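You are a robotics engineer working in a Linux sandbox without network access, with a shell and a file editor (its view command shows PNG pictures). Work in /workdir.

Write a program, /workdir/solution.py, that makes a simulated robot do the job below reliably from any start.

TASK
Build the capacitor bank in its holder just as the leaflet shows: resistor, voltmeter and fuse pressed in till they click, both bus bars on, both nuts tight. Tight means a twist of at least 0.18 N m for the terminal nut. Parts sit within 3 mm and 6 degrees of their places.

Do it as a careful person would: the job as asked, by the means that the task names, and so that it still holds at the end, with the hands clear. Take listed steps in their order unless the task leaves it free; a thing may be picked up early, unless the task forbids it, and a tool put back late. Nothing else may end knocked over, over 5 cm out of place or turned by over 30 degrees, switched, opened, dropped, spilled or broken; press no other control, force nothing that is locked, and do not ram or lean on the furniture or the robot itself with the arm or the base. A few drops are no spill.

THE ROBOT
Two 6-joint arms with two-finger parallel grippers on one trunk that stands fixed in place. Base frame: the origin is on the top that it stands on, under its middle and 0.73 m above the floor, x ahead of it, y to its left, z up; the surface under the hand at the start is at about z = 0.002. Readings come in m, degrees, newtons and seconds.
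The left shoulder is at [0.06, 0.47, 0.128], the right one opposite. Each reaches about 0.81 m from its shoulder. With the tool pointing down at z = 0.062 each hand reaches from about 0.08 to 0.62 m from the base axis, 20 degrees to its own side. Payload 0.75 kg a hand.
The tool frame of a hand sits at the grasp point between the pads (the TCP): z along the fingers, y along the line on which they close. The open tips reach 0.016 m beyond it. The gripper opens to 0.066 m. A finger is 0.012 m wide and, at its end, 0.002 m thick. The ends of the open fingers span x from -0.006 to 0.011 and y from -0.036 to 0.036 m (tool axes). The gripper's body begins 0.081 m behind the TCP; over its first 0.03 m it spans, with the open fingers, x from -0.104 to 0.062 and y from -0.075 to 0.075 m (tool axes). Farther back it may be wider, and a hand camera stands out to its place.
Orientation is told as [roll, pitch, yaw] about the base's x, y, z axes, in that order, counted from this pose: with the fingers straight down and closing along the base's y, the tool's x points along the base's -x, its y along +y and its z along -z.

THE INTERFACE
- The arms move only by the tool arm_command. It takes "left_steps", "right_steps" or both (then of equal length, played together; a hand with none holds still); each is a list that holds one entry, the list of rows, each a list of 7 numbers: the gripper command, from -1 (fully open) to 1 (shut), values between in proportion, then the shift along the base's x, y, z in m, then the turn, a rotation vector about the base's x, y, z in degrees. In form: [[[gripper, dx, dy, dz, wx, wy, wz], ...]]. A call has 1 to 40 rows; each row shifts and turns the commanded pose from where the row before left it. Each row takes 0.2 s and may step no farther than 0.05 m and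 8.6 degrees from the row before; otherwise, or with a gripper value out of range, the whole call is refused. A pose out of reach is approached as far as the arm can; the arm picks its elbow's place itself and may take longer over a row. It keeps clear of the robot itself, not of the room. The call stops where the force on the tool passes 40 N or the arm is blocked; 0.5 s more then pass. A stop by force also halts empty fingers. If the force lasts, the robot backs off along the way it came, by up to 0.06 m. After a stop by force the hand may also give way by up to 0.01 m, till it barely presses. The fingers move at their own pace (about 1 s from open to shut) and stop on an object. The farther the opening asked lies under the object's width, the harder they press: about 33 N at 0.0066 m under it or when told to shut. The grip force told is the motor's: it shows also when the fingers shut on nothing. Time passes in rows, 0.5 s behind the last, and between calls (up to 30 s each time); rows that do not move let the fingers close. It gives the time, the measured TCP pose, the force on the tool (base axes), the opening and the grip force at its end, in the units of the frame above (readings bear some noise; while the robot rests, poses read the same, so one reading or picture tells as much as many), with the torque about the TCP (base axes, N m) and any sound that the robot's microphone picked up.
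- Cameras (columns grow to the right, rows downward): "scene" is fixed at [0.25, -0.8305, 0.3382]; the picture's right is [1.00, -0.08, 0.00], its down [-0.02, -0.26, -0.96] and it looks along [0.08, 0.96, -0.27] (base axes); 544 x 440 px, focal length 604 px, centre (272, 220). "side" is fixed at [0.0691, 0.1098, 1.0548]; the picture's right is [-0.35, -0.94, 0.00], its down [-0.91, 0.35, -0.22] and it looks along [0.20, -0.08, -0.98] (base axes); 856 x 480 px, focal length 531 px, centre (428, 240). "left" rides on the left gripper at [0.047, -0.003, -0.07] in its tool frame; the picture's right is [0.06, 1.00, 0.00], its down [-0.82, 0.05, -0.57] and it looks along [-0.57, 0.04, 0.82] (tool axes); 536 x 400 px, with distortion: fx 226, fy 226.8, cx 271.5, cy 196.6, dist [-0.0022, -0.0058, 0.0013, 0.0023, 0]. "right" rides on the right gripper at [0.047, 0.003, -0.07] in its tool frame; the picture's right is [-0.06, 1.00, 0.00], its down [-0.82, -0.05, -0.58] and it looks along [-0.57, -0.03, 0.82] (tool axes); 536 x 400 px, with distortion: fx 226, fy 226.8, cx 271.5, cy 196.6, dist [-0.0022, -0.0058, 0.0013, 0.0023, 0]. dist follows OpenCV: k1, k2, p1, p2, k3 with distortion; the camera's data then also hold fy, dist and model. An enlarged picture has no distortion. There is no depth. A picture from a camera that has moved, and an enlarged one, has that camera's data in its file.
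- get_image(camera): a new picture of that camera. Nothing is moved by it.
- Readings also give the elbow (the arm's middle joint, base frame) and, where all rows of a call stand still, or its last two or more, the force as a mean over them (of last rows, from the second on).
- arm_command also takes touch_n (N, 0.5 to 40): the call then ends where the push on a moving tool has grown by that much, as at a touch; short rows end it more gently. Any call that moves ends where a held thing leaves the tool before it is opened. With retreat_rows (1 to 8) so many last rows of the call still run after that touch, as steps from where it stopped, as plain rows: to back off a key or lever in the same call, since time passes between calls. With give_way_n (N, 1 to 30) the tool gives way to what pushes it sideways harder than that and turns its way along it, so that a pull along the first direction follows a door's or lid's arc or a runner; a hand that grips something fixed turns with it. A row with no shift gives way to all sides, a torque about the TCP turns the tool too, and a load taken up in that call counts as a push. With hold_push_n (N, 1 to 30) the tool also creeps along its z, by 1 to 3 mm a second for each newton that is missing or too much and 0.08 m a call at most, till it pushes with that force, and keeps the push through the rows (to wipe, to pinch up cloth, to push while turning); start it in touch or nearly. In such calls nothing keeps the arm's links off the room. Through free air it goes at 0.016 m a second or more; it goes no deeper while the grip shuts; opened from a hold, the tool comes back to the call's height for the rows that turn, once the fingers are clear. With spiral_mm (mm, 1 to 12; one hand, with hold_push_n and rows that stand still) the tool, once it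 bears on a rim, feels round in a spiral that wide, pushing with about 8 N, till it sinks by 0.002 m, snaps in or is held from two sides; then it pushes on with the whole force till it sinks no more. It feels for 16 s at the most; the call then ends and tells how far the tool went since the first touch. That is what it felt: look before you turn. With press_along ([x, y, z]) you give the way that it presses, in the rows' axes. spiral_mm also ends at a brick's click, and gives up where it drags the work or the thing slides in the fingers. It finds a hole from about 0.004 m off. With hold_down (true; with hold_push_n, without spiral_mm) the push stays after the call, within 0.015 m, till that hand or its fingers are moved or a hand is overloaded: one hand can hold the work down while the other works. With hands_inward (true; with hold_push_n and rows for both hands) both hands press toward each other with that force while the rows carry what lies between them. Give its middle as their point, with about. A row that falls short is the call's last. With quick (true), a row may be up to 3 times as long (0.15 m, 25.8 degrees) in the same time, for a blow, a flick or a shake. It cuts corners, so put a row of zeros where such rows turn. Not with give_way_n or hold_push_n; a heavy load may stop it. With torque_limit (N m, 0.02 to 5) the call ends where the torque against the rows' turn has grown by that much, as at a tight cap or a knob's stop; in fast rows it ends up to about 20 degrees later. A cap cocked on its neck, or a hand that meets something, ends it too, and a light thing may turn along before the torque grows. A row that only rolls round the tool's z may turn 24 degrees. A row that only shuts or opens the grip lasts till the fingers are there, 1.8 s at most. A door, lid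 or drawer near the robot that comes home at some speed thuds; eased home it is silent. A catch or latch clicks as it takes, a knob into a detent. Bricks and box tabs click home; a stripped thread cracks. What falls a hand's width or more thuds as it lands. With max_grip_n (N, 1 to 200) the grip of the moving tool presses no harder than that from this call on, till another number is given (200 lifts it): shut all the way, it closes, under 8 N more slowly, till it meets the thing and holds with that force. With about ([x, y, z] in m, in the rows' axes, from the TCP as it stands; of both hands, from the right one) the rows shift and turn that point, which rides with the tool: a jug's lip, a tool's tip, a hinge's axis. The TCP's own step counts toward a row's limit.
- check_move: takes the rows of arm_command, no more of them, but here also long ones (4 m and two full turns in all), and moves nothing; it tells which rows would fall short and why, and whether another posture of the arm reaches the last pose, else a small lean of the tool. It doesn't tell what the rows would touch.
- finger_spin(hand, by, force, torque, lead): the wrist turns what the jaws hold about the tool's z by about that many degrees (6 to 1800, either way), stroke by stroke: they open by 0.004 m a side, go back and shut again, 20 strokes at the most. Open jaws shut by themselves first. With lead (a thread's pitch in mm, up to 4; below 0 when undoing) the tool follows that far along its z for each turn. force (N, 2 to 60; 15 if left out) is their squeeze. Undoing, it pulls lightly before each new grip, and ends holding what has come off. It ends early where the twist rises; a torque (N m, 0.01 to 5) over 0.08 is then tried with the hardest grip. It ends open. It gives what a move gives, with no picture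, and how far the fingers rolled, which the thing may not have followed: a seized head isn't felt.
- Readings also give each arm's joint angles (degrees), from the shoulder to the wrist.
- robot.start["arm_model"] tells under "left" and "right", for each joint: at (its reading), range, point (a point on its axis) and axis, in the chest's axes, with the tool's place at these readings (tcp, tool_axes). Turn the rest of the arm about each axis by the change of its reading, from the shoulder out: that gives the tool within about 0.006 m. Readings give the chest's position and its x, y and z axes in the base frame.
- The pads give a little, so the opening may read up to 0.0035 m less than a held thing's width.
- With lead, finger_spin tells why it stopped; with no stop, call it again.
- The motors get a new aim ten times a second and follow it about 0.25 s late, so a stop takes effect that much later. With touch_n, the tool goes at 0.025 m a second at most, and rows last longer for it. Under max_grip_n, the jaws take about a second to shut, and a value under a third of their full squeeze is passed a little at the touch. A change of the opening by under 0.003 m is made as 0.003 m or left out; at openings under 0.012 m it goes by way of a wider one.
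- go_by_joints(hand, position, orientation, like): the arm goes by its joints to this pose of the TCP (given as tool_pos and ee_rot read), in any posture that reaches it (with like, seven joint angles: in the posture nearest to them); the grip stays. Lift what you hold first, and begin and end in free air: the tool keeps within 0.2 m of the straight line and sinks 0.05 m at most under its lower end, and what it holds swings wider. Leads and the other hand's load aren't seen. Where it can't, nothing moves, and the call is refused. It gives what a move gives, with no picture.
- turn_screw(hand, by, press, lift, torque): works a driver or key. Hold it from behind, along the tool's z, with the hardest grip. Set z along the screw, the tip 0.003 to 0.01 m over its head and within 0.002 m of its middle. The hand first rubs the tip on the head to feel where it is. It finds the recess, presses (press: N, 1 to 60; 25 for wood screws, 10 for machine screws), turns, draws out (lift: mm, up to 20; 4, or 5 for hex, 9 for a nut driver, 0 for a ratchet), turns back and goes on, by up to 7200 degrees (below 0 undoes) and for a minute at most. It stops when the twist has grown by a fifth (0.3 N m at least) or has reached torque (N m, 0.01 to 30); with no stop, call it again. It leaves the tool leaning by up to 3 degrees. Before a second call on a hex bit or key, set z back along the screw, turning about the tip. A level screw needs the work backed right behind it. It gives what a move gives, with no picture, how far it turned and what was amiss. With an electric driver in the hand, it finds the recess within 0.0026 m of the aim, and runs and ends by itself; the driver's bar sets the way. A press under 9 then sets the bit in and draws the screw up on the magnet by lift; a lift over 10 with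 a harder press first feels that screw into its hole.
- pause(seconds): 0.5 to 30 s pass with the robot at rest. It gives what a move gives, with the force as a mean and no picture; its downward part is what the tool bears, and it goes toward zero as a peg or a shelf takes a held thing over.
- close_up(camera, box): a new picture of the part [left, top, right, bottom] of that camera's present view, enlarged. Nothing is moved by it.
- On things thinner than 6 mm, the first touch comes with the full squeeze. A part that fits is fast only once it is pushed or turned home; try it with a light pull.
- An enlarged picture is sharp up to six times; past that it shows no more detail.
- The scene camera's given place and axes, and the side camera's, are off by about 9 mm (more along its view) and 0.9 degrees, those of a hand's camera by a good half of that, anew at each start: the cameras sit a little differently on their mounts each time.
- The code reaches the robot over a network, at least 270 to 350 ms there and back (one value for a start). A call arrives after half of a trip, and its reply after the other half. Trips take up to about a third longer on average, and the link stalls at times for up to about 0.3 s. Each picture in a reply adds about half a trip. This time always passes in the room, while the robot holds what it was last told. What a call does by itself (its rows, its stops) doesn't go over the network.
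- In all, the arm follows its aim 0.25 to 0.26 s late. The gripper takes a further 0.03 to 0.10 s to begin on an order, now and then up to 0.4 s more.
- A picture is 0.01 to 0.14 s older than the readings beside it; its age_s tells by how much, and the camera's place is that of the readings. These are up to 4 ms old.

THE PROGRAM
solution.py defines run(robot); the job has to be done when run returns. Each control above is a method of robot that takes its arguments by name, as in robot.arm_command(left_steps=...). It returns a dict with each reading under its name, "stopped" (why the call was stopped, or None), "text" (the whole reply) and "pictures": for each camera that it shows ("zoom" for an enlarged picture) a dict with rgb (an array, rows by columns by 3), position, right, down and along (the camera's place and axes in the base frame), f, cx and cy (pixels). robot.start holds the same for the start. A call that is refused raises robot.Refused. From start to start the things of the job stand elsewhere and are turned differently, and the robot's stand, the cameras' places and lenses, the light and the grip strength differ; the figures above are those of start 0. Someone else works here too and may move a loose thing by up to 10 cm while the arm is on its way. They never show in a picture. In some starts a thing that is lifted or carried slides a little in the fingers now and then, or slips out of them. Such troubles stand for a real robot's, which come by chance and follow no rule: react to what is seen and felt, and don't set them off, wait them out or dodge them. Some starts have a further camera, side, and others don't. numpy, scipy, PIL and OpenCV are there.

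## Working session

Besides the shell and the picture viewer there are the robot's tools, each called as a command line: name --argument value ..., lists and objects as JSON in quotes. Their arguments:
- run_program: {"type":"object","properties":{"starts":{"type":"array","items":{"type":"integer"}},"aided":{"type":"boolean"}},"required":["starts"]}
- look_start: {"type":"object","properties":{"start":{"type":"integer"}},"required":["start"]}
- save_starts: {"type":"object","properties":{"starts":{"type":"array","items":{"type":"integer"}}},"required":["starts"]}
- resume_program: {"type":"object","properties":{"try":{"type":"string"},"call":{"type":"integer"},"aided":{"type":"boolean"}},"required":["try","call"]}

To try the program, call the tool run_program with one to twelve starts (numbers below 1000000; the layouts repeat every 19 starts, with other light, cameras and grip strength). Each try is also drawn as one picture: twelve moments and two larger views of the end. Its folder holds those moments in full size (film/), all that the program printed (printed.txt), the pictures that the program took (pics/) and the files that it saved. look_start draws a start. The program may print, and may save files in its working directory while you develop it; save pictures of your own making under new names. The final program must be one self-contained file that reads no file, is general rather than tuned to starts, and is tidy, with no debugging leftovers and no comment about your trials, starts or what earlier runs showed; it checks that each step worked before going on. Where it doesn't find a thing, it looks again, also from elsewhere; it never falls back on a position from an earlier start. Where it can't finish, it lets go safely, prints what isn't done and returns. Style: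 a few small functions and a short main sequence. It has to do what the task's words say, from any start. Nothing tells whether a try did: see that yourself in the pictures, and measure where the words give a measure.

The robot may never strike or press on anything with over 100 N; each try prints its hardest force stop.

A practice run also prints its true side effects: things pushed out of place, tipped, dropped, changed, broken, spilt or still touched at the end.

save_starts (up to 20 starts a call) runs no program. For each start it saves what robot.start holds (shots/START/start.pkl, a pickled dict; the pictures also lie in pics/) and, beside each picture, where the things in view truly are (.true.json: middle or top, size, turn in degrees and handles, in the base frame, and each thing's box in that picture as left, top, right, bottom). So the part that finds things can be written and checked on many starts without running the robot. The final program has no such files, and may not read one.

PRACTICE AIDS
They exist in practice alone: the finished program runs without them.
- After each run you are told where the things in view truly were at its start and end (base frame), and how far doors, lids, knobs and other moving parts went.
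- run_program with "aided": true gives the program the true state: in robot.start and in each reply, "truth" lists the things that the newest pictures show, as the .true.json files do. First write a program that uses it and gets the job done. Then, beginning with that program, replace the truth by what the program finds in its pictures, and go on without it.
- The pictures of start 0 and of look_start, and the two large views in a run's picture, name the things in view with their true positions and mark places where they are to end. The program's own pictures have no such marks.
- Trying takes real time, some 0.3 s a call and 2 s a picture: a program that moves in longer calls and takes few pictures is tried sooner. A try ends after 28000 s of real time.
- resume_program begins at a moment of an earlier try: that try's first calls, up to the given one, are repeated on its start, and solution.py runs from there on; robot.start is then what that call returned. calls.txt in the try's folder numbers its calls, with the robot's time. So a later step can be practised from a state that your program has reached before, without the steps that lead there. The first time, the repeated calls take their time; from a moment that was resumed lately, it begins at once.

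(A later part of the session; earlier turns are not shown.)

```bash
cd /workdir; F='likest\|trim miss\|look_into\|place_seen\|CHECKP\| roll \|opening 3\|fit examine'; echo == 128; grep -n -B14 -A8 'not seen in the hand\|stopped in row.*force\|passed' runs/027_start128/log.txt | cut -c1-220 | grep -v "likest\|fit examine" | head -70; echo == 130; awk '/INDUCED DROP fuse/{p=1} /MOVE can/{if(p)exit} p' runs/027_start130/log.txt | cut -c1-200 | grep -v "$F\|check_hold\|TRUTH" | head -70; grep '\* ' runs/027_start130/log.txt | grep -v 'torque grew\|snap' | cut -c1-250
```

```text
== 128
369-[336  666.2]     opening 50 -> 49.8 force 0.1 tool moved [-0.   0.1 -0.1  0.  -0.   0. ]
370-[339  670.9]   fit place_seen holder share 0.81 moved [ 0.3 -0.3 -0.1  0.3  0.  -0.1] at [362.6  57.6   9.9]
371-[339  670.9]   fit look_into can share 0.95 moved [ 0.3 -0.5 -0.2 -0.4  0.3 -0.4] at [362.1  84.3   9.7]
372-[339  670.9]   fit look_into can share 0.52 moved [-6.6  1.7 -0.7  0.3  0.7  4. ] at [364.2  91.3  19. ]
373-[339  670.9] INTO can [ 0.3 -0.5 -0.2 -0.7  0.3 -0.4] foot 0.2 (array([369.,  87.,  45.]), [(-90.0, 0)])
374-[339  670.9] RESULT [ 0.5 -0.1 -0.4  0.6 -0.4 -0.2] (array([369.,  87.,  45.]), [(-90.0, 0)]) goal [359.8  85.   45.3]
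375-[339  670.9] CHECKPOINT can call 339
376-[339  670.9] MOVE can cost 0.2 left lean -1>0 width 40 from [326.  370.4  38.8] to [362.6 139.   10. ] place 0
377-[341  681.0]   fit look_at can share 0.94 moved [-0.  -0.2 -0.5  0.1  0.2  0.5] at [329.  370.1   3.1]
378-[343  683.0]   fit look_at can share 0.96 moved [-0.1  0.3 -0.3  0.1  0.2  0.2] at [329.4 370.2   2.8]
379-[346  688.0]     trim miss [-0.5  0.2  0.4] max 0.5 rot [ 0.7  0.7 -0. ] z 38.1 lag [ 3.1 -1.3  4.7] F [ 3.2 -0.2  2.6] short -0.2
380-[347  689.6]     opening 0 -> 38.8 force 33.0 tool moved [-0.4 -0.3  0.3  0.1 -0.1  0. ]
381-[348  691.9]       TRUTH can capacitor [329. 374.  38.] -100.0 1
382-[349  691.9]   fit check_hold can share 0.23 moved [-0.1  0.6  0.7  0.4  0.6 -0.2] at [325.  371.6  25.3]
383:[349  691.9] TROUBLE Trouble('the can is not seen in the hand') hand [325.1 367.5  76.5] opening 0.0388 truth (array([329., 374.,  38.]), [(-100.0, 1)])
384-[352  698.4]       TRUTH can capacitor [336. 372.  38.] -99.0 1
385-[353  699.8]     trim miss [ 3.7 -0.7  3.4] max 4.0 rot [0.1 0.2 0.3] z 23.2 lag [-2.1 -0.4  0.9] F [ 0.1  0.4 24.1] short 3.0
386-[354  701.0]     trim miss [ 3.8 -0.7  2.6] max 4.0 rot [-0.2 -0.2 -0. ] z 21.8 lag [-5.3  0.2 -1.3] F [ 2.  -1.7 25.4] short 2.1
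387-[355  702.2]     trim miss [ 3.6 -0.6  2.6] max 4.1 rot [-0.4 -0.6 -0. ] z 20.2 lag [-8.4  0.7 -3.3] F [ 3.7 -0.5 26.5] short 2.0
388-[356  703.5]     trim miss [ 3.5 -1.2  2.4] max 4.4 rot [-0.8 -0.8 -0. ] z 18.5 lag [-11.5   1.9  -5.1] F [ 8.7 -1.4 30.5] short 1.7
389-[357  704.7]     trim miss [ 3.4 -0.6  3. ] max 4.2 rot [-0.8 -1.  -0. ] z 17.4 lag [-14.5   2.4  -7.3] F [12.1 -3.6 30.4] short 2.2
390-[358  705.9]     trim miss [ 3.3 -1.   1.7] max 4.6 rot [-1.1 -1.5 -0. ] z 14.7 lag [-17.4   3.4  -8.2] F [14.1 -3.9 32.4] short 0.9
391-[359  707.1]     trim miss [ 3.1 -1.   3.1] max 4.6 rot [-1.1 -1.8 -0. ] z 13.7 lag [-20.2   4.4 -10.3] F [17.  -4.6 33.7] short 2.1
392:[360  708.3]    * arm_command stopped in row 2 (left hand): the force on the tool passed its limit at 40 N (the readings are from after the stop); the commanded pose is now the measured one stops so far: 1, the harde
393-[360  708.3]     trim miss [ 2.8 -0.5  3.1] max 4.4 rot [-1.4 -2.  -0.2] z 12.6 lag [ 3.2 -1.2  5.2] F [-4.4  0.1  0.8] short 2.1
394-[361  709.5]    * arm_command None stops so far: 1, the hardest at 40 N
395-[361  709.5]     trim miss [ 2.8 -0.5  4. ] max 4.4 rot [-1.4 -2.  -0.2] z 12.6 lag [ 0.7 -0.7  2.2] F [ 2.2 -1.   8.5] short 3.0
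396-[362  711.0]    * arm_command None stops so far: 1, the hardest at 40 N
397-[362  711.0]     opening 50 -> 49.8 force 0.0 tool moved [-0.2 -0.4  1.6 -0.1 -0.1 -0.1]
398-[363  713.0]    * arm_command None stops so far: 1, the hardest at 40 N
399-[363  713.0] CHECKPOINT find call 363
400-[364  715.6]    * arm_command None stops so far: 1, the hardest at 40 N
== 130
[239  528.6] INDUCED DROP fuse 0.63 [ 499.8 -198.1  126.2]
[239  528.6] TROUBLE Trouble('induced drop') hand [ 499.8 -198.1  126.2] opening 0.0 truth (array([ 550., -204.,    9.]), [(54.0, 90)])
[240  530.2]     opening 28 -> 28.1 force 0.0 tool moved [-0.1  0.1  0.   0.  -0.  -0. ]
[245  541.2] GLIMPSES fuse (0.57,-0.21) (0.57,-0.21) (0.46,-0.26)
[247  546.3] EXAMINE fuse [ 552.2 -197.    11. ] -> [ 552.3 -195.2   12.8] 145 [ 0.  1. -0.] (array([ 550., -204.,    9.]), [(54.0, 90)])
[247  546.3] MISSING []
[247  546.3] MOVE fuse cost 13.2 right lean -41>50 width 18 from [ 552.3 -195.2   12.8] to [314.7 -20.5  10. ] place 0
[249  555.4]   fit look_at fuse share 0.83 moved [ 0.3 -0.9 -1.2  0.9  0.  -0.2] at [ 566.2 -205.3   12.1]
[251  557.7]   fit look_at fuse share 0.89 moved [ 0.1 -0.9  0.2  0.7 -0.1 -0.2] at [ 566.  -205.3   11.3]
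[261  572.4]     opening 0 -> 16.5 force 33.1 tool moved [ 0.6 -0.2 -0.   0.2  0.1 -0.3]
[263  574.3] held [-1.3  0.1  1.1  0.2  0.7 -0.3] 0.0165
[265  581.1] held [-1.3 -0.1  1.2  0.2  0.2 -0.2] 0.0165
[268  585.3] held [-1.4 -0.1  1.4 -0.2  0.1  0.1] 0.0165
[290  619.4]   pushed False [ 1.7 -0.2]
[293  623.0] held [-3.9 -0.1 -2.8 -0.5 -2.1  0.6] 0.0165
[320  662.9]   pushed False [1.4 3.9]
[323  666.4] held [-4.7  0.1 -4.7 -0.1 -4.9  0.1] 0.0168
[342  693.6]   pushed False [2.9 5.5]
[345  697.1] held [-7.1  0.1 -8.8 -0.2 -4.1  0.1] 0.0168
[366  732.7]   pushed False [ 2.1 10. ]
[369  736.2] held [-7.2 -0.  -8.8  0.1 -4.1 -0.1] 0.0168
[384  763.3]   pushed False [1.4 9.9]
[387  766.8] held [-7.4  0.1 -8.6  0.1 -3.9 -0.3] 0.0168
[407  797.4]   pushed False [1.9 9.5]
[407  797.4] TROUBLE Trouble('the fuse does not go into its place') hand [316.1 -29.4  40.1] opening 0.0168 truth (array([314., -26.,  36.]), [(90.0, 5)])
[418  817.4]   pushed False [ 3.  -1.9]
[419  818.8]     opening 28 -> 27.5 force 0.1 tool moved [ 0.7  0.2  0.9 -0.   0.  -0.1]
[420  821.0] MOVE fuse cost 17.2 right lean -40>50 width 18 from [ 555.3 -194.6    9.2] to [314.7 -20.5  10. ] place 0
[422  828.3]   fit look_at fuse share 0.89 moved [-0.2  2.2  1.2  0.7  0.5 -0. ] at [ 567.6 -202.8   11.4]
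[424  830.5]   fit look_at fuse share 0.89 moved [ 0.  -0.6  0.1  0.9 -0.1  0.2] at [ 567.5 -202.8   10.8]
[428  837.1]     opening 0 -> 16.5 force 33.2 tool moved [-1.6  0.3  1.1  0.2 -0.1 -0.3]
[430  839.0] held [ 2.3  0.  -0.3  0.5  1.  -0.6] 0.0165
[432  845.5] held [ 0.4 -0.4  3.7 -0.1  3.9  0. ] 0.0165
[435  849.9] held [ 0.4 -0.2  3.6  0.   4.1 -0.2] 0.0165
[456  877.8]   pushed False [1.1 3.7]
[459  881.2] held [ 0.9 -0.2  2.5 -0.1  3.3 -0.1] 0.0165
[480  908.4]   pushed False [2. 8.]
[483  911.7] held [-3.  -0.5  6.4 -0.2 -0.4  0.2] 0.0165
[497  930.6]    * arm_command stopped in row 3 (right hand): the force on the tool passed its limit at 40 N (the readings are from after the stop); the commanded pose is now the measured one stops so 
[498  931.7]    * arm_command None stops so far: 1, the hardest at 40 N
[498  931.7]   pushed False [ 2.4 17.1]
[499  933.9]    * arm_command None stops so far: 1, the hardest at 40 N
[500  934.9]    * arm_command None stops so far: 1, the hardest at 40 N
[501  934.9] held [ 1.5 -0.  -1.7  0.1 -7.3 -0.2] 0.0165
[503  937.8]    * arm_command None stops so far: 1, the hardest at 40 N
[504  939.3]    * arm_command None stops so far: 1, the hardest at 40 N
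[505  940.5]    * arm_command None stops so far: 1, the hardest at 40 N
[506  941.7]    * arm_command None stops so far: 1, the hardest at 40 N
[507  943.0]    * arm_command None stops so far: 1, the hardest at 40 N
[508  944.2]    * arm_command None stops so far: 1, the hardest at 40 N
[509  945.4]    * arm_command None stops so far: 1, the hardest at 40 N
[510  946.7]    * arm_command None stops so far: 1, the hardest at 40 N
[511  947.9]    * arm_command None stops so far: 1, the hardest at 40 N
[512  949.3]    * arm_command None stops so far: 1, the hardest at 40 N
[513  950.8]    * arm_command None stops so far: 1, the hardest at 40 N
[514  952.0]    * arm_command None stops so far: 1, the hardest at 40 N
[515  953.2]    * arm_command None stops so far: 1, the hardest at 40 N
[516  954.4]    * arm_command None stops so far: 1, the hardest at 40 N
[517  955.7]    * arm_command None stops so far: 1, the hardest at 40 N
[518  956.9]    * arm_command None stops so far: 1, the hardest at 40 N
[519  958.1]    * arm_command None stops so far: 1, the hardest at 40 N
[520  959.1]    * arm_command None stops so far: 1, the hardest at 40 N
[520  959.1]   pushed False [ 1.5 13.3]
[521  961.2]    * arm_command None stops so far: 1, the hardest at 40 N
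[522  962.2]    * arm_command None stops so far: 1, the hardest at 40 N
[523  962.2] held [ 1.8 -0.1 -2.1 -0.3 -8.4  0.4] 0.0165
[525  965.1]    * arm_command None stops so far: 1, the hardest at 40 N
[526  966.5]    * arm_command None stops so far: 1, the hardest at 40 N
[527  967.8]    * arm_command None stops so far: 1, the hardest at 40 N
[528  969.0]    * arm_command None stops so far: 1, the hardest at 40 N
[ 93  256.1]    * arm_command None heard: thud
[497  930.6]    * arm_command stopped in row 3 (right hand): the force on the tool passed its limit at 40 N (the readings are from after the stop); the commanded pose is now the measured one stops so far: 1, the hardest at 40 N / stopped in row 3 (ri
[498  931.7]    * arm_command None stops so far: 1, the hardest at 40 N
[499  933.9]    * arm_command None stops so far: 1, the hardest at 40 N
[500  934.9]    * arm_command None stops so far: 1, the hardest at 40 N
[503  937.8]    * arm_command None stops so far: 1, the hardest at 40 N
[504  939.3]    * arm_command None stops so far: 1, the hardest at 40 N
[505  940.5]    * arm_command None stops so far: 1, the hardest at 40 N
[506  941.7]    * arm_command None stops so far: 1, the hardest at 40 N
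[507  943.0]    * arm_command None stops so far: 1, the hardest at 40 N
[508  944.2]    * arm_command None stops so far: 1, the hardest at 40 N
[509  945.4]    * arm_command None stops so far: 1, the hardest at 40 N
[510  946.7]    * arm_command None stops so far: 1, the hardest at 40 N
[511  947.9]    * arm_command None stops so far: 1, the hardest at 40 N
[512  949.3]    * arm_command None stops so far: 1, the hardest at 40 N
[513  950.8]    * arm_command None stops so far: 1, the hardest at 40 N
[514  952.0]    * arm_command None stops so far: 1, the hardest at 40 N
[515  953.2]    * arm_command None stops so far: 1, the hardest at 40 N
[516  954.4]    * arm_command None stops so far: 1, the hardest at 40 N
[517  955.7]    * arm_command None stops so far: 1, the hardest at 40 N
[518  956.9]    * arm_command None stops so far: 1, the hardest at 40 N
[519  958.1]    * arm_command None stops so far: 1, the hardest at 40 N
[520  959.1]    * arm_command None stops so far: 1, the hardest at 40 N
[521  961.2]    * arm_command None stops so far: 1, the hardest at 40 N
[522  962.2]    * arm_command None stops so far: 1, the hardest at 40 N
[525  965.1]    * arm_command None stops so far: 1, the hardest at 40 N
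[526  966.5]    * arm_command None stops so far: 1, the hardest at 40 N
[527  967.8]    * arm_command None stops so far: 1, the hardest at 40 N
[528  969.0]    * arm_command None stops so far: 1, the hardest at 40 N
[529  970.3]    * arm_command None stops so far: 1, the hardest at 40 N
[530  971.5]    * arm_command None stops so far: 1, the hardest at 40 N
[531  972.9]    * arm_command None stops so far: 1, the hardest at 40 N
[532  974.3]    * arm_command None stops so far: 1, the hardest at 40 N
[533  975.7]    * arm_command None stops so far: 1, the hardest at 40 N
[534  977.2]    * arm_command None stops so far: 1, the hardest at 40 N
[535  978.4]    * arm_command None stops so far: 1, the hardest at 40 N
[536  979.7]    * arm_command None stops so far: 1, the hardest at 40 N
[537  980.9]    * arm_command None stops so far: 1, the hardest at 40 N
[538  982.3]    * arm_command None stops so far: 1, the hardest at 40 N
[539  983.8]    * arm_command None stops so far: 1, the hardest at 40 N
[540  984.8]    * arm_command None stops so far: 1, the hardest at 40 N
[541  987.0]    * arm_command None stops so far: 1, the hardest at 40 N
[542  988.1]    * arm_command None stops so far: 1, the hardest at 40 N
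[545  990.6]    * arm_command None stops so far: 1, the hardest at 40 N
[546  991.8]    * arm_command None stops so far: 1, the hardest at 40 N
[547  993.1]    * arm_command None stops so far: 1, the hardest at 40 N
[548  994.4]    * arm_command None stops so far: 1, the hardest at 40 N
[549  995.8]    * arm_command None stops so far: 1, the hardest at 40 N
[550  997.3]    * arm_command None stops so far: 1, the hardest at 40 N
[551  998.7]    * arm_command None stops so far: 1, the hardest at 40 N
[552 1000.1]    * arm_command None stops so far: 1, the hardest at 40 N
[553 1001.6]    * arm_command None stops so far: 1, the hardest at 40 N
[554 1003.0]    * arm_command None stops so far: 1, the hardest at 40 N
[555 1004.5]    * arm_command None stops so far: 1, the hardest at 40 N
[556 1006.0]    * arm_command None stops so far: 1, the hardest at 40 N
[557 1007.4]    * arm_command None stops so far: 1, the hardest at 40 N
[558 1008.9]    * arm_command None stops so far: 1, the hardest at 40 N
[559 1010.3]    * arm_command None stops so far: 1, the hardest at 40 N
[560 1011.5]    * arm_command None stops so far: 1, the hardest at 40 N
[561 1018.2]    * arm_command None stops so far: 1, the hardest at 40 N
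[562 1021.0]    * arm_command None stops so far: 1, the hardest at 40 N
[563 1022.0]    * arm_command None stops so far: 1, the hardest at 40 N
[564 1023.5]    * arm_command None stops so far: 1, the hardest at 40 N
[565 1024.7]    * arm_command None stops so far: 1, the hardest at 40 N
[566 1026.1]    * arm_command None stops so far: 1, the hardest at 40 N
[567 1027.3]    * arm_command None stops so far: 1, the hardest at 40 N
[568 1028.6]    * arm_command None stops so far: 1, the hardest at 40 N
[569 1030.0]    * arm_command None stops so far: 1, the hardest at 40 N
[570 1031.2]    * arm_command None stops so far: 1, the hardest at 40 N
[571 1032.5]    * arm_command None stops so far: 1, the hardest at 40 N
[572 1033.7]    * arm_command None stops so far: 1, the hardest at 40 N
[573 1035.2]    * arm_command None stops so far: 1, the hardest at 40 N
[574 1037.2]    * arm_command None stops so far: 1, the hardest at 40 N
[575 1044.5]    * arm_command None stops so far: 1, the hardest at 40 N
[577 1049.0]    * arm_command None stops so far: 1, the hardest at 40 N
[579 1054.0]    * arm_command None stops so far: 1, the hardest at 40 N
[581 1063.0]    * arm_command None stops so far: 1, the hardest at 40 N
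[583 1065.2]    * arm_command None stops so far: 1, the hardest at 40 N
[585 1067.9]    * arm_command None stops so far: 1, the hardest at 40 N
[586 1069.0]    * arm_command None stops so far: 1, the hardest at 40 N
[587 1070.5]    * arm_command None stops so far: 1, the hardest at 40 N
[588 1071.7]    * arm_command None stops so far: 1, the hardest at 40 N
[589 1072.9]    * arm_command None stops so far: 1, the hardest at 40 N
[590 1074.1]    * arm_command None stops so far: 1, the hardest at 40 N
[591 1075.8]    * arm_command None stops so far: 1, the hardest at 40 N
[592 1077.6]    * arm_command None stops so far: 1, the hardest at 40 N
[594 1084.2]    * arm_command None stops so far: 1, the hardest at 40 N
[596 1087.4]    * arm_command None stops so far: 1, the hardest at 40 N
< truncated lines 193-484 >
[956 1719.2]    * arm_command None stops so far: 1, the hardest at 40 N
[957 1726.7]    * arm_command None stops so far: 1, the hardest at 40 N
[958 1727.7]    * arm_command None stops so far: 1, the hardest at 40 N
[959 1729.1]    * arm_command None stops so far: 1, the hardest at 40 N
[960 1733.2]    * arm_command None stops so far: 1, the hardest at 40 N
[961 1734.4]    * arm_command None stops so far: 1, the hardest at 40 N
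[962 1735.7]    * arm_command None stops so far: 1, the hardest at 40 N
[963 1736.9]    * arm_command None stops so far: 1, the hardest at 40 N
[964 1738.3]    * arm_command None stops so far: 1, the hardest at 40 N
[965 1746.1]    * arm_command None stops so far: 1, the hardest at 40 N
[966 1747.3]    * arm_command None stops so far: 1, the hardest at 40 N
[967 1748.7]    * arm_command None stops so far: 1, the hardest at 40 N
[968 1752.8]    * arm_command None stops so far: 1, the hardest at 40 N
[969 1754.0]    * arm_command None stops so far: 1, the hardest at 40 N
[970 1755.6]    * arm_command None stops so far: 1, the hardest at 40 N
[971 1763.0]    * arm_command None stops so far: 1, the hardest at 40 N
[972 1764.1]    * arm_command None stops so far: 1, the hardest at 40 N
[973 1765.5]    * arm_command None stops so far: 1, the hardest at 40 N
[974 1769.5]    * arm_command None stops so far: 1, the hardest at 40 N
[975 1771.1]    * arm_command None stops so far: 1, the hardest at 40 N
[976 1782.7]    * arm_command None stops so far: 1, the hardest at 40 N
[977 1783.8]    * arm_command None stops so far: 1, the hardest at 40 N
[978 1785.3]    * arm_command None stops so far: 1, the hardest at 40 N
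[979 1789.3]    * arm_command None stops so far: 1, the hardest at 40 N
[980 1790.5]    * arm_command None stops so far: 1, the hardest at 40 N
[981 1791.7]    * arm_command None stops so far: 1, the hardest at 40 N
[982 1793.0]    * arm_command None stops so far: 1, the hardest at 40 N
[983 1794.4]    * arm_command None stops so far: 1, the hardest at 40 N
[984 1806.2]    * arm_command None stops so far: 1, the hardest at 40 N
[985 1807.2]    * arm_command None stops so far: 1, the hardest at 40 N
[986 1808.7]    * arm_command None stops so far: 1, the hardest at 40 N
[987 1812.7]    * arm_command None stops so far: 1, the hardest at 40 N
[988 1814.1]    * arm_command None stops so far: 1, the hardest at 40 N
[990 1822.7]    * arm_command None stops so far: 1, the hardest at 40 N
[991 1824.1]    * arm_command None stops so far: 1, the hardest at 40 N
[992 1826.7]    * arm_command None stops so far: 1, the hardest at 40 N
[993 1828.2]    * arm_command None stops so far: 1, the hardest at 40 N
[994 1829.4]    * arm_command None stops so far: 1, the hardest at 40 N
[995 1831.0]    * arm_command None stops so far: 1, the hardest at 40 N
[996 1833.0]    * arm_command None stops so far: 1, the hardest at 40 N
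[997 1835.1]    * arm_command None stops so far: 1, the hardest at 40 N
[998 1837.1]    * arm_command None stops so far: 1, the hardest at 40 N
[999 1839.1]    * arm_command None stops so far: 1, the hardest at 40 N
[1000 1841.1]    * arm_command None stops so far: 1, the hardest at 40 N
[1001 1843.1]    * arm_command None stops so far: 1, the hardest at 40 N
[1002 1845.2]    * arm_command None stops so far: 1, the hardest at 40 N
[1003 1847.2]    * arm_command None stops so far: 1, the hardest at 40 N
[1004 1849.3]    * arm_command None stops so far: 1, the hardest at 40 N
[1005 1850.3]    * arm_command None stops so far: 1, the hardest at 40 N
[1006 1851.8]    * arm_command None stops so far: 1, the hardest at 40 N
[1007 1853.2]    * arm_command None stops so far: 1, the hardest at 40 N
[1008 1854.6]    * arm_command None stops so far: 1, the hardest at 40 N
[1009 1856.0]    * arm_command None stops so far: 1, the hardest at 40 N
[1010 1858.0]    * arm_command None stops so far: 1, the hardest at 40 N
[1011 1860.0]    * arm_command None stops so far: 1, the hardest at 40 N
[1012 1862.1]    * arm_command None stops so far: 1, the hardest at 40 N
[1013 1864.2]    * arm_command None stops so far: 1, the hardest at 40 N
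[1014 1866.2]    * arm_command None stops so far: 1, the hardest at 40 N
[1015 1868.3]    * arm_command None stops so far: 1, the hardest at 40 N
[1016 1870.3]    * arm_command None stops so far: 1, the hardest at 40 N
[1017 1871.3]    * arm_command None stops so far: 1, the hardest at 40 N
[1018 1872.8]    * arm_command None stops so far: 1, the hardest at 40 N
[1019 1874.2]    * arm_command None stops so far: 1, the hardest at 40 N
[1020 1875.4]    * arm_command None stops so far: 1, the hardest at 40 N
[1021 1876.6]    * arm_command None stops so far: 1, the hardest at 40 N
[1022 1878.0]    * arm_command None stops so far: 1, the hardest at 40 N
[1023 1879.4]    * arm_command None stops so far: 1, the hardest at 40 N
[1024 1881.4]    * arm_command None stops so far: 1, the hardest at 40 N
[1025 1883.4]    * arm_command None stops so far: 1, the hardest at 40 N
[1026 1884.4]    * arm_command None stops so far: 1, the hardest at 40 N
[1027 1885.9]    * arm_command None stops so far: 1, the hardest at 40 N
[1028 1887.9]    * arm_command None stops so far: 1, the hardest at 40 N
[1029 1890.3]    * arm_command None stops so far: 1, the hardest at 40 N
[1031 1899.8]    * arm_command None stops so far: 1, the hardest at 40 N
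[1033 1902.0]    * arm_command None stops so far: 1, the hardest at 40 N
[1035 1904.5]    * arm_command None stops so far: 1, the hardest at 40 N
[1036 1905.6]    * arm_command None stops so far: 1, the hardest at 40 N
[1037 1907.0]    * arm_command None stops so far: 1, the hardest at 40 N
[1038 1908.4]    * arm_command None stops so far: 1, the hardest at 40 N
[1039 1910.1]    * arm_command None stops so far: 1, the hardest at 40 N
[1040 1911.9]    * arm_command None stops so far: 1, the hardest at 40 N
[1042 1914.3]    * arm_command None stops so far: 1, the hardest at 40 N
[1043 1915.5]    * arm_command None heard: thud / stops so far: 1, the hardest at 40 N
[1044 1917.3]    * arm_command None stops so far: 1, the hardest at 40 N
[1045 1919.2]    * arm_command None stops so far: 1, the hardest at 40 N
[1046 1921.2]    * arm_command None stops so far: 1, the hardest at 40 N
[1047 1923.8]    * arm_command None stops so far: 1, the hardest at 40 N
[1049 1928.3]    * arm_command None stops so far: 1, the hardest at 40 N
[1051 1932.0]    * arm_command None stops so far: 1, the hardest at 40 N
[1053 1935.7]    * arm_command None stops so far: 1, the hardest at 40 N
[1055 1937.9]    * arm_command None stops so far: 1, the hardest at 40 N
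[1057 1940.3]    * arm_command None stops so far: 1, the hardest at 40 N
[1058 1941.3]    * arm_command None stops so far: 1, the hardest at 40 N
[1059 1943.0]    * arm_command None stops so far: 1, the hardest at 40 N
[1060 1944.5]    * arm_command None stops so far: 1, the hardest at 40 N
[1061 1946.1]    * arm_command None stops so far: 1, the hardest at 40 N
[1062 1948.0]    * arm_command None stops so far: 1, the hardest at 40 N
[1064 1951.3]    * arm_command None stops so far: 1, the hardest at 40 N
[1066 1954.7]    * arm_command None stops so far: 1, the hardest at 40 N
[1067 1955.7]    * arm_command None stops so far: 1, the hardest at 40 N
[1068 1957.1]    * arm_command None stops so far: 1, the hardest at 40 N
[1069 1958.4]    * arm_command None stops so far: 1, the hardest at 40 N
[1070 1959.6]    * arm_command None stops so far: 1, the hardest at 40 N
[1071 1960.8]    * arm_command None stops so far: 1, the hardest at 40 N
[1072 1962.1]    * arm_command None stops so far: 1, the hardest at 40 N
[1073 1963.3]    * arm_command None stops so far: 1, the hardest at 40 N
[1074 1964.6]    * arm_command None stops so far: 1, the hardest at 40 N
[1075 1965.8]    * arm_command None stops so far: 1, the hardest at 40 N
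[1076 1966.8]    * arm_command None stops so far: 1, the hardest at 40 N
[1077 1968.3]    * arm_command None stops so far: 1, the hardest at 40 N
[1078 1970.3]    * arm_command None stops so far: 1, the hardest at 40 N
[1080 1976.0]    * arm_command None stops so far: 1, the hardest at 40 N
[1081 1983.1]    * arm_command None stops so far: 1, the hardest at 40 N
[1083 1985.3]    * arm_command None stops so far: 1, the hardest at 40 N
[1085 1987.8]    * arm_command None stops so far: 1, the hardest at 40 N
[1086 1988.8]    * arm_command None stops so far: 1, the hardest at 40 N
[1087 1990.2]    * arm_command None stops so far: 1, the hardest at 40 N
[1088 1991.5]    * arm_command None stops so far: 1, the hardest at 40 N
[1089 1992.9]    * arm_command None stops so far: 1, the hardest at 40 N
[1090 1994.7]    * arm_command None stops so far: 1, the hardest at 40 N
[1092 2003.1]    * arm_command None stops so far: 1, the hardest at 40 N
[1094 2005.3]    * arm_command None stops so far: 1, the hardest at 40 N
[1095 2006.3]    * arm_command None stops so far: 1, the hardest at 40 N
[1098 2008.9]    * arm_command None stops so far: 1, the hardest at 40 N
[1099 2010.3]    * arm_command None stops so far: 1, the hardest at 40 N
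[1100 2011.7]    * arm_command None stops so far: 1, the hardest at 40 N
[1101 2013.2]    * arm_command None stops so far: 1, the hardest at 40 N
[1102 2014.6]    * arm_command None stops so far: 1, the hardest at 40 N
[1103 2016.0]    * arm_command None stops so far: 1, the hardest at 40 N
[1104 2017.1]    * arm_command None stops so far: 1, the hardest at 40 N
[1105 2024.5]    * arm_command None stops so far: 1, the hardest at 40 N
[1106 2025.5]    * arm_command None stops so far: 1, the hardest at 40 N
[1107 2026.9]    * arm_command None stops so far: 1, the hardest at 40 N
[1108 2030.9]    * arm_command None stops so far: 1, the hardest at 40 N
[1109 2032.4]    * arm_command None stops so far: 1, the hardest at 40 N
[1110 2033.6]    * arm_command None stops so far: 1, the hardest at 40 N
[1111 2035.1]    * arm_command None stops so far: 1, the hardest at 40 N
[1112 2047.1]    * arm_command None stops so far: 1, the hardest at 40 N
[1113 2048.1]    * arm_command None stops so far: 1, the hardest at 40 N
[1114 2049.6]    * arm_command None stops so far: 1, the hardest at 40 N
[1115 2053.6]    * arm_command None stops so far: 1, the hardest at 40 N
[1116 2054.8]    * arm_command None stops so far: 1, the hardest at 40 N
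[1117 2056.1]    * arm_command None stops so far: 1, the hardest at 40 N
[1118 2057.5]    * arm_command None stops so far: 1, the hardest at 40 N
[1119 2067.2]    * arm_command None stops so far: 1, the hardest at 40 N
[1120 2068.2]    * arm_command None stops so far: 1, the hardest at 40 N
[1121 2069.6]    * arm_command None stops so far: 1, the hardest at 40 N
[1122 2073.6]    * arm_command None stops so far: 1, the hardest at 40 N
[1123 2074.8]    * arm_command None stops so far: 1, the hardest at 40 N
[1124 2076.1]    * arm_command None stops so far: 1, the hardest at 40 N
[1125 2077.3]    * arm_command None stops so far: 1, the hardest at 40 N
[1126 2078.7]    * arm_command None stops so far: 1, the hardest at 40 N
[1127 2088.0]    * arm_command None stops so far: 1, the hardest at 40 N
[1128 2089.0]    * arm_command None stops so far: 1, the hardest at 40 N
[1129 2090.5]    * arm_command None stops so far: 1, the hardest at 40 N
[1130 2094.6]    * arm_command None stops so far: 1, the hardest at 40 N
[1131 2096.2]    * arm_command None stops so far: 1, the hardest at 40 N
[1132 2108.2]    * arm_command None stops so far: 1, the hardest at 40 N
[1133 2109.3]    * arm_command None stops so far: 1, the hardest at 40 N
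[1134 2110.7]    * arm_command None stops so far: 1, the hardest at 40 N
[1135 2114.8]    * arm_command None stops so far: 1, the hardest at 40 N
[1136 2116.0]    * arm_command None stops so far: 1, the hardest at 40 N
[1137 2117.2]    * arm_command None stops so far: 1, the hardest at 40 N
[1138 2118.7]    * arm_command None stops so far: 1, the hardest at 40 N
[1139 2131.3]    * arm_command None stops so far: 1, the hardest at 40 N
[1140 2132.4]    * arm_command None stops so far: 1, the hardest at 40 N
[1141 2133.8]    * arm_command None stops so far: 1, the hardest at 40 N
[1142 2137.8]    * arm_command None stops so far: 1, the hardest at 40 N
[1143 2139.0]    * arm_command None stops so far: 1, the hardest at 40 N
[1144 2140.3]    * arm_command None stops so far: 1, the hardest at 40 N
[1145 2141.5]    * arm_command None stops so far: 1, the hardest at 40 N
[1146 2143.2]    * arm_command None stops so far: 1, the hardest at 40 N
[1147 2155.2]    * arm_command None stops so far: 1, the hardest at 40 N
[1148 2156.2]    * arm_command None stops so far: 1, the hardest at 40 N
[1149 2157.6]    * arm_command None stops so far: 1, the hardest at 40 N
[1150 2161.7]    * arm_command None stops so far: 1, the hardest at 40 N
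[1151 2162.9]    * arm_command None stops so far: 1, the hardest at 40 N
[1152 2164.1]    * arm_command None stops so far: 1, the hardest at 40 N
[1153 2165.3]    * arm_command None stops so far: 1, the hardest at 40 N
[1154 2166.8]    * arm_command None stops so far: 1, the hardest at 40 N
[1156 2172.2]    * arm_command None stops so far: 1, the hardest at 40 N
[1157 2173.6]    * arm_command None stops so far: 1, the hardest at 40 N
[1158 2175.8]    * arm_command None stops so far: 1, the hardest at 40 N
[1159 2177.1]    * arm_command None stops so far: 1, the hardest at 40 N
[1160 2178.5]    * arm_command None stops so far: 1, the hardest at 40 N
[1161 2180.5]    * arm_command None stops so far: 1, the hardest at 40 N
[1162 2181.5]    * arm_command None stops so far: 1, the hardest at 40 N
[1163 2183.0]    * arm_command None stops so far: 1, the hardest at 40 N
[1164 2184.2]    * arm_command None stops so far: 1, the hardest at 40 N
[1165 2185.8]    * arm_command None stops so far: 1, the hardest at 40 N
[1166 2187.8]    * arm_command None stops so far: 1, the hardest at 40 N
[1167 2189.9]    * arm_command None stops so far: 1, the hardest at 40 N
[1168 2190.9]    * arm_command None stops so far: 1, the hardest at 40 N
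[1169 2192.3]    * arm_command None stops so far: 1, the hardest at 40 N
[1170 2193.5]    * arm_command None stops so far: 1, the hardest at 40 N
[1171 2195.0]    * arm_command None stops so far: 1, the hardest at 40 N
[1172 2196.7]    * arm_command None stops so far: 1, the hardest at 40 N
[1173 2198.7]    * arm_command None stops so far: 1, the hardest at 40 N
[1174 2200.7]    * arm_command None stops so far: 1, the hardest at 40 N
[1175 2202.8]    * arm_command None stops so far: 1, the hardest at 40 N
[1176 2203.8]    * arm_command None stops so far: 1, the hardest at 40 N
[1177 2205.2]    * arm_command None stops so far: 1, the hardest at 40 N
[1178 2207.2]    * arm_command None stops so far: 1, the hardest at 40 N
[1179 2209.7]    * arm_command None stops so far: 1, the hardest at 40 N
[1181 2215.1]    * arm_command None stops so far: 1, the hardest at 40 N
```

```bash
cd /workdir; ls; wc -l src/*; cat dev/build.py
```

```text
bak
dev
pics
runs
shots
solution.py
src
start0
survey.py
   74 src/s0_geometry.py
  119 src/s1_shapes.py
  200 src/s2_fit.py
   43 src/s3_kinematics.py
  159 src/s4_arm.py
  122 src/s5_calibration.py
  198 src/s6_bench.py
   73 src/s7_planner.py
  250 src/s8_finder.py
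  151 src/s9_handling.py
  182 src/sa_assembly.py
 1571 total
import glob,sys
s=''.join(open(f).read() for f in sorted(glob.glob('/workdir/src/s*_*.py')))
for f in sys.argv[1:]: s+='\n\n'+open('/workdir/dev/'+f).read()
open('/workdir/solution.py','w').write(s); compile(s,'s','exec'); print(len(s.splitlines()),'lines')
```

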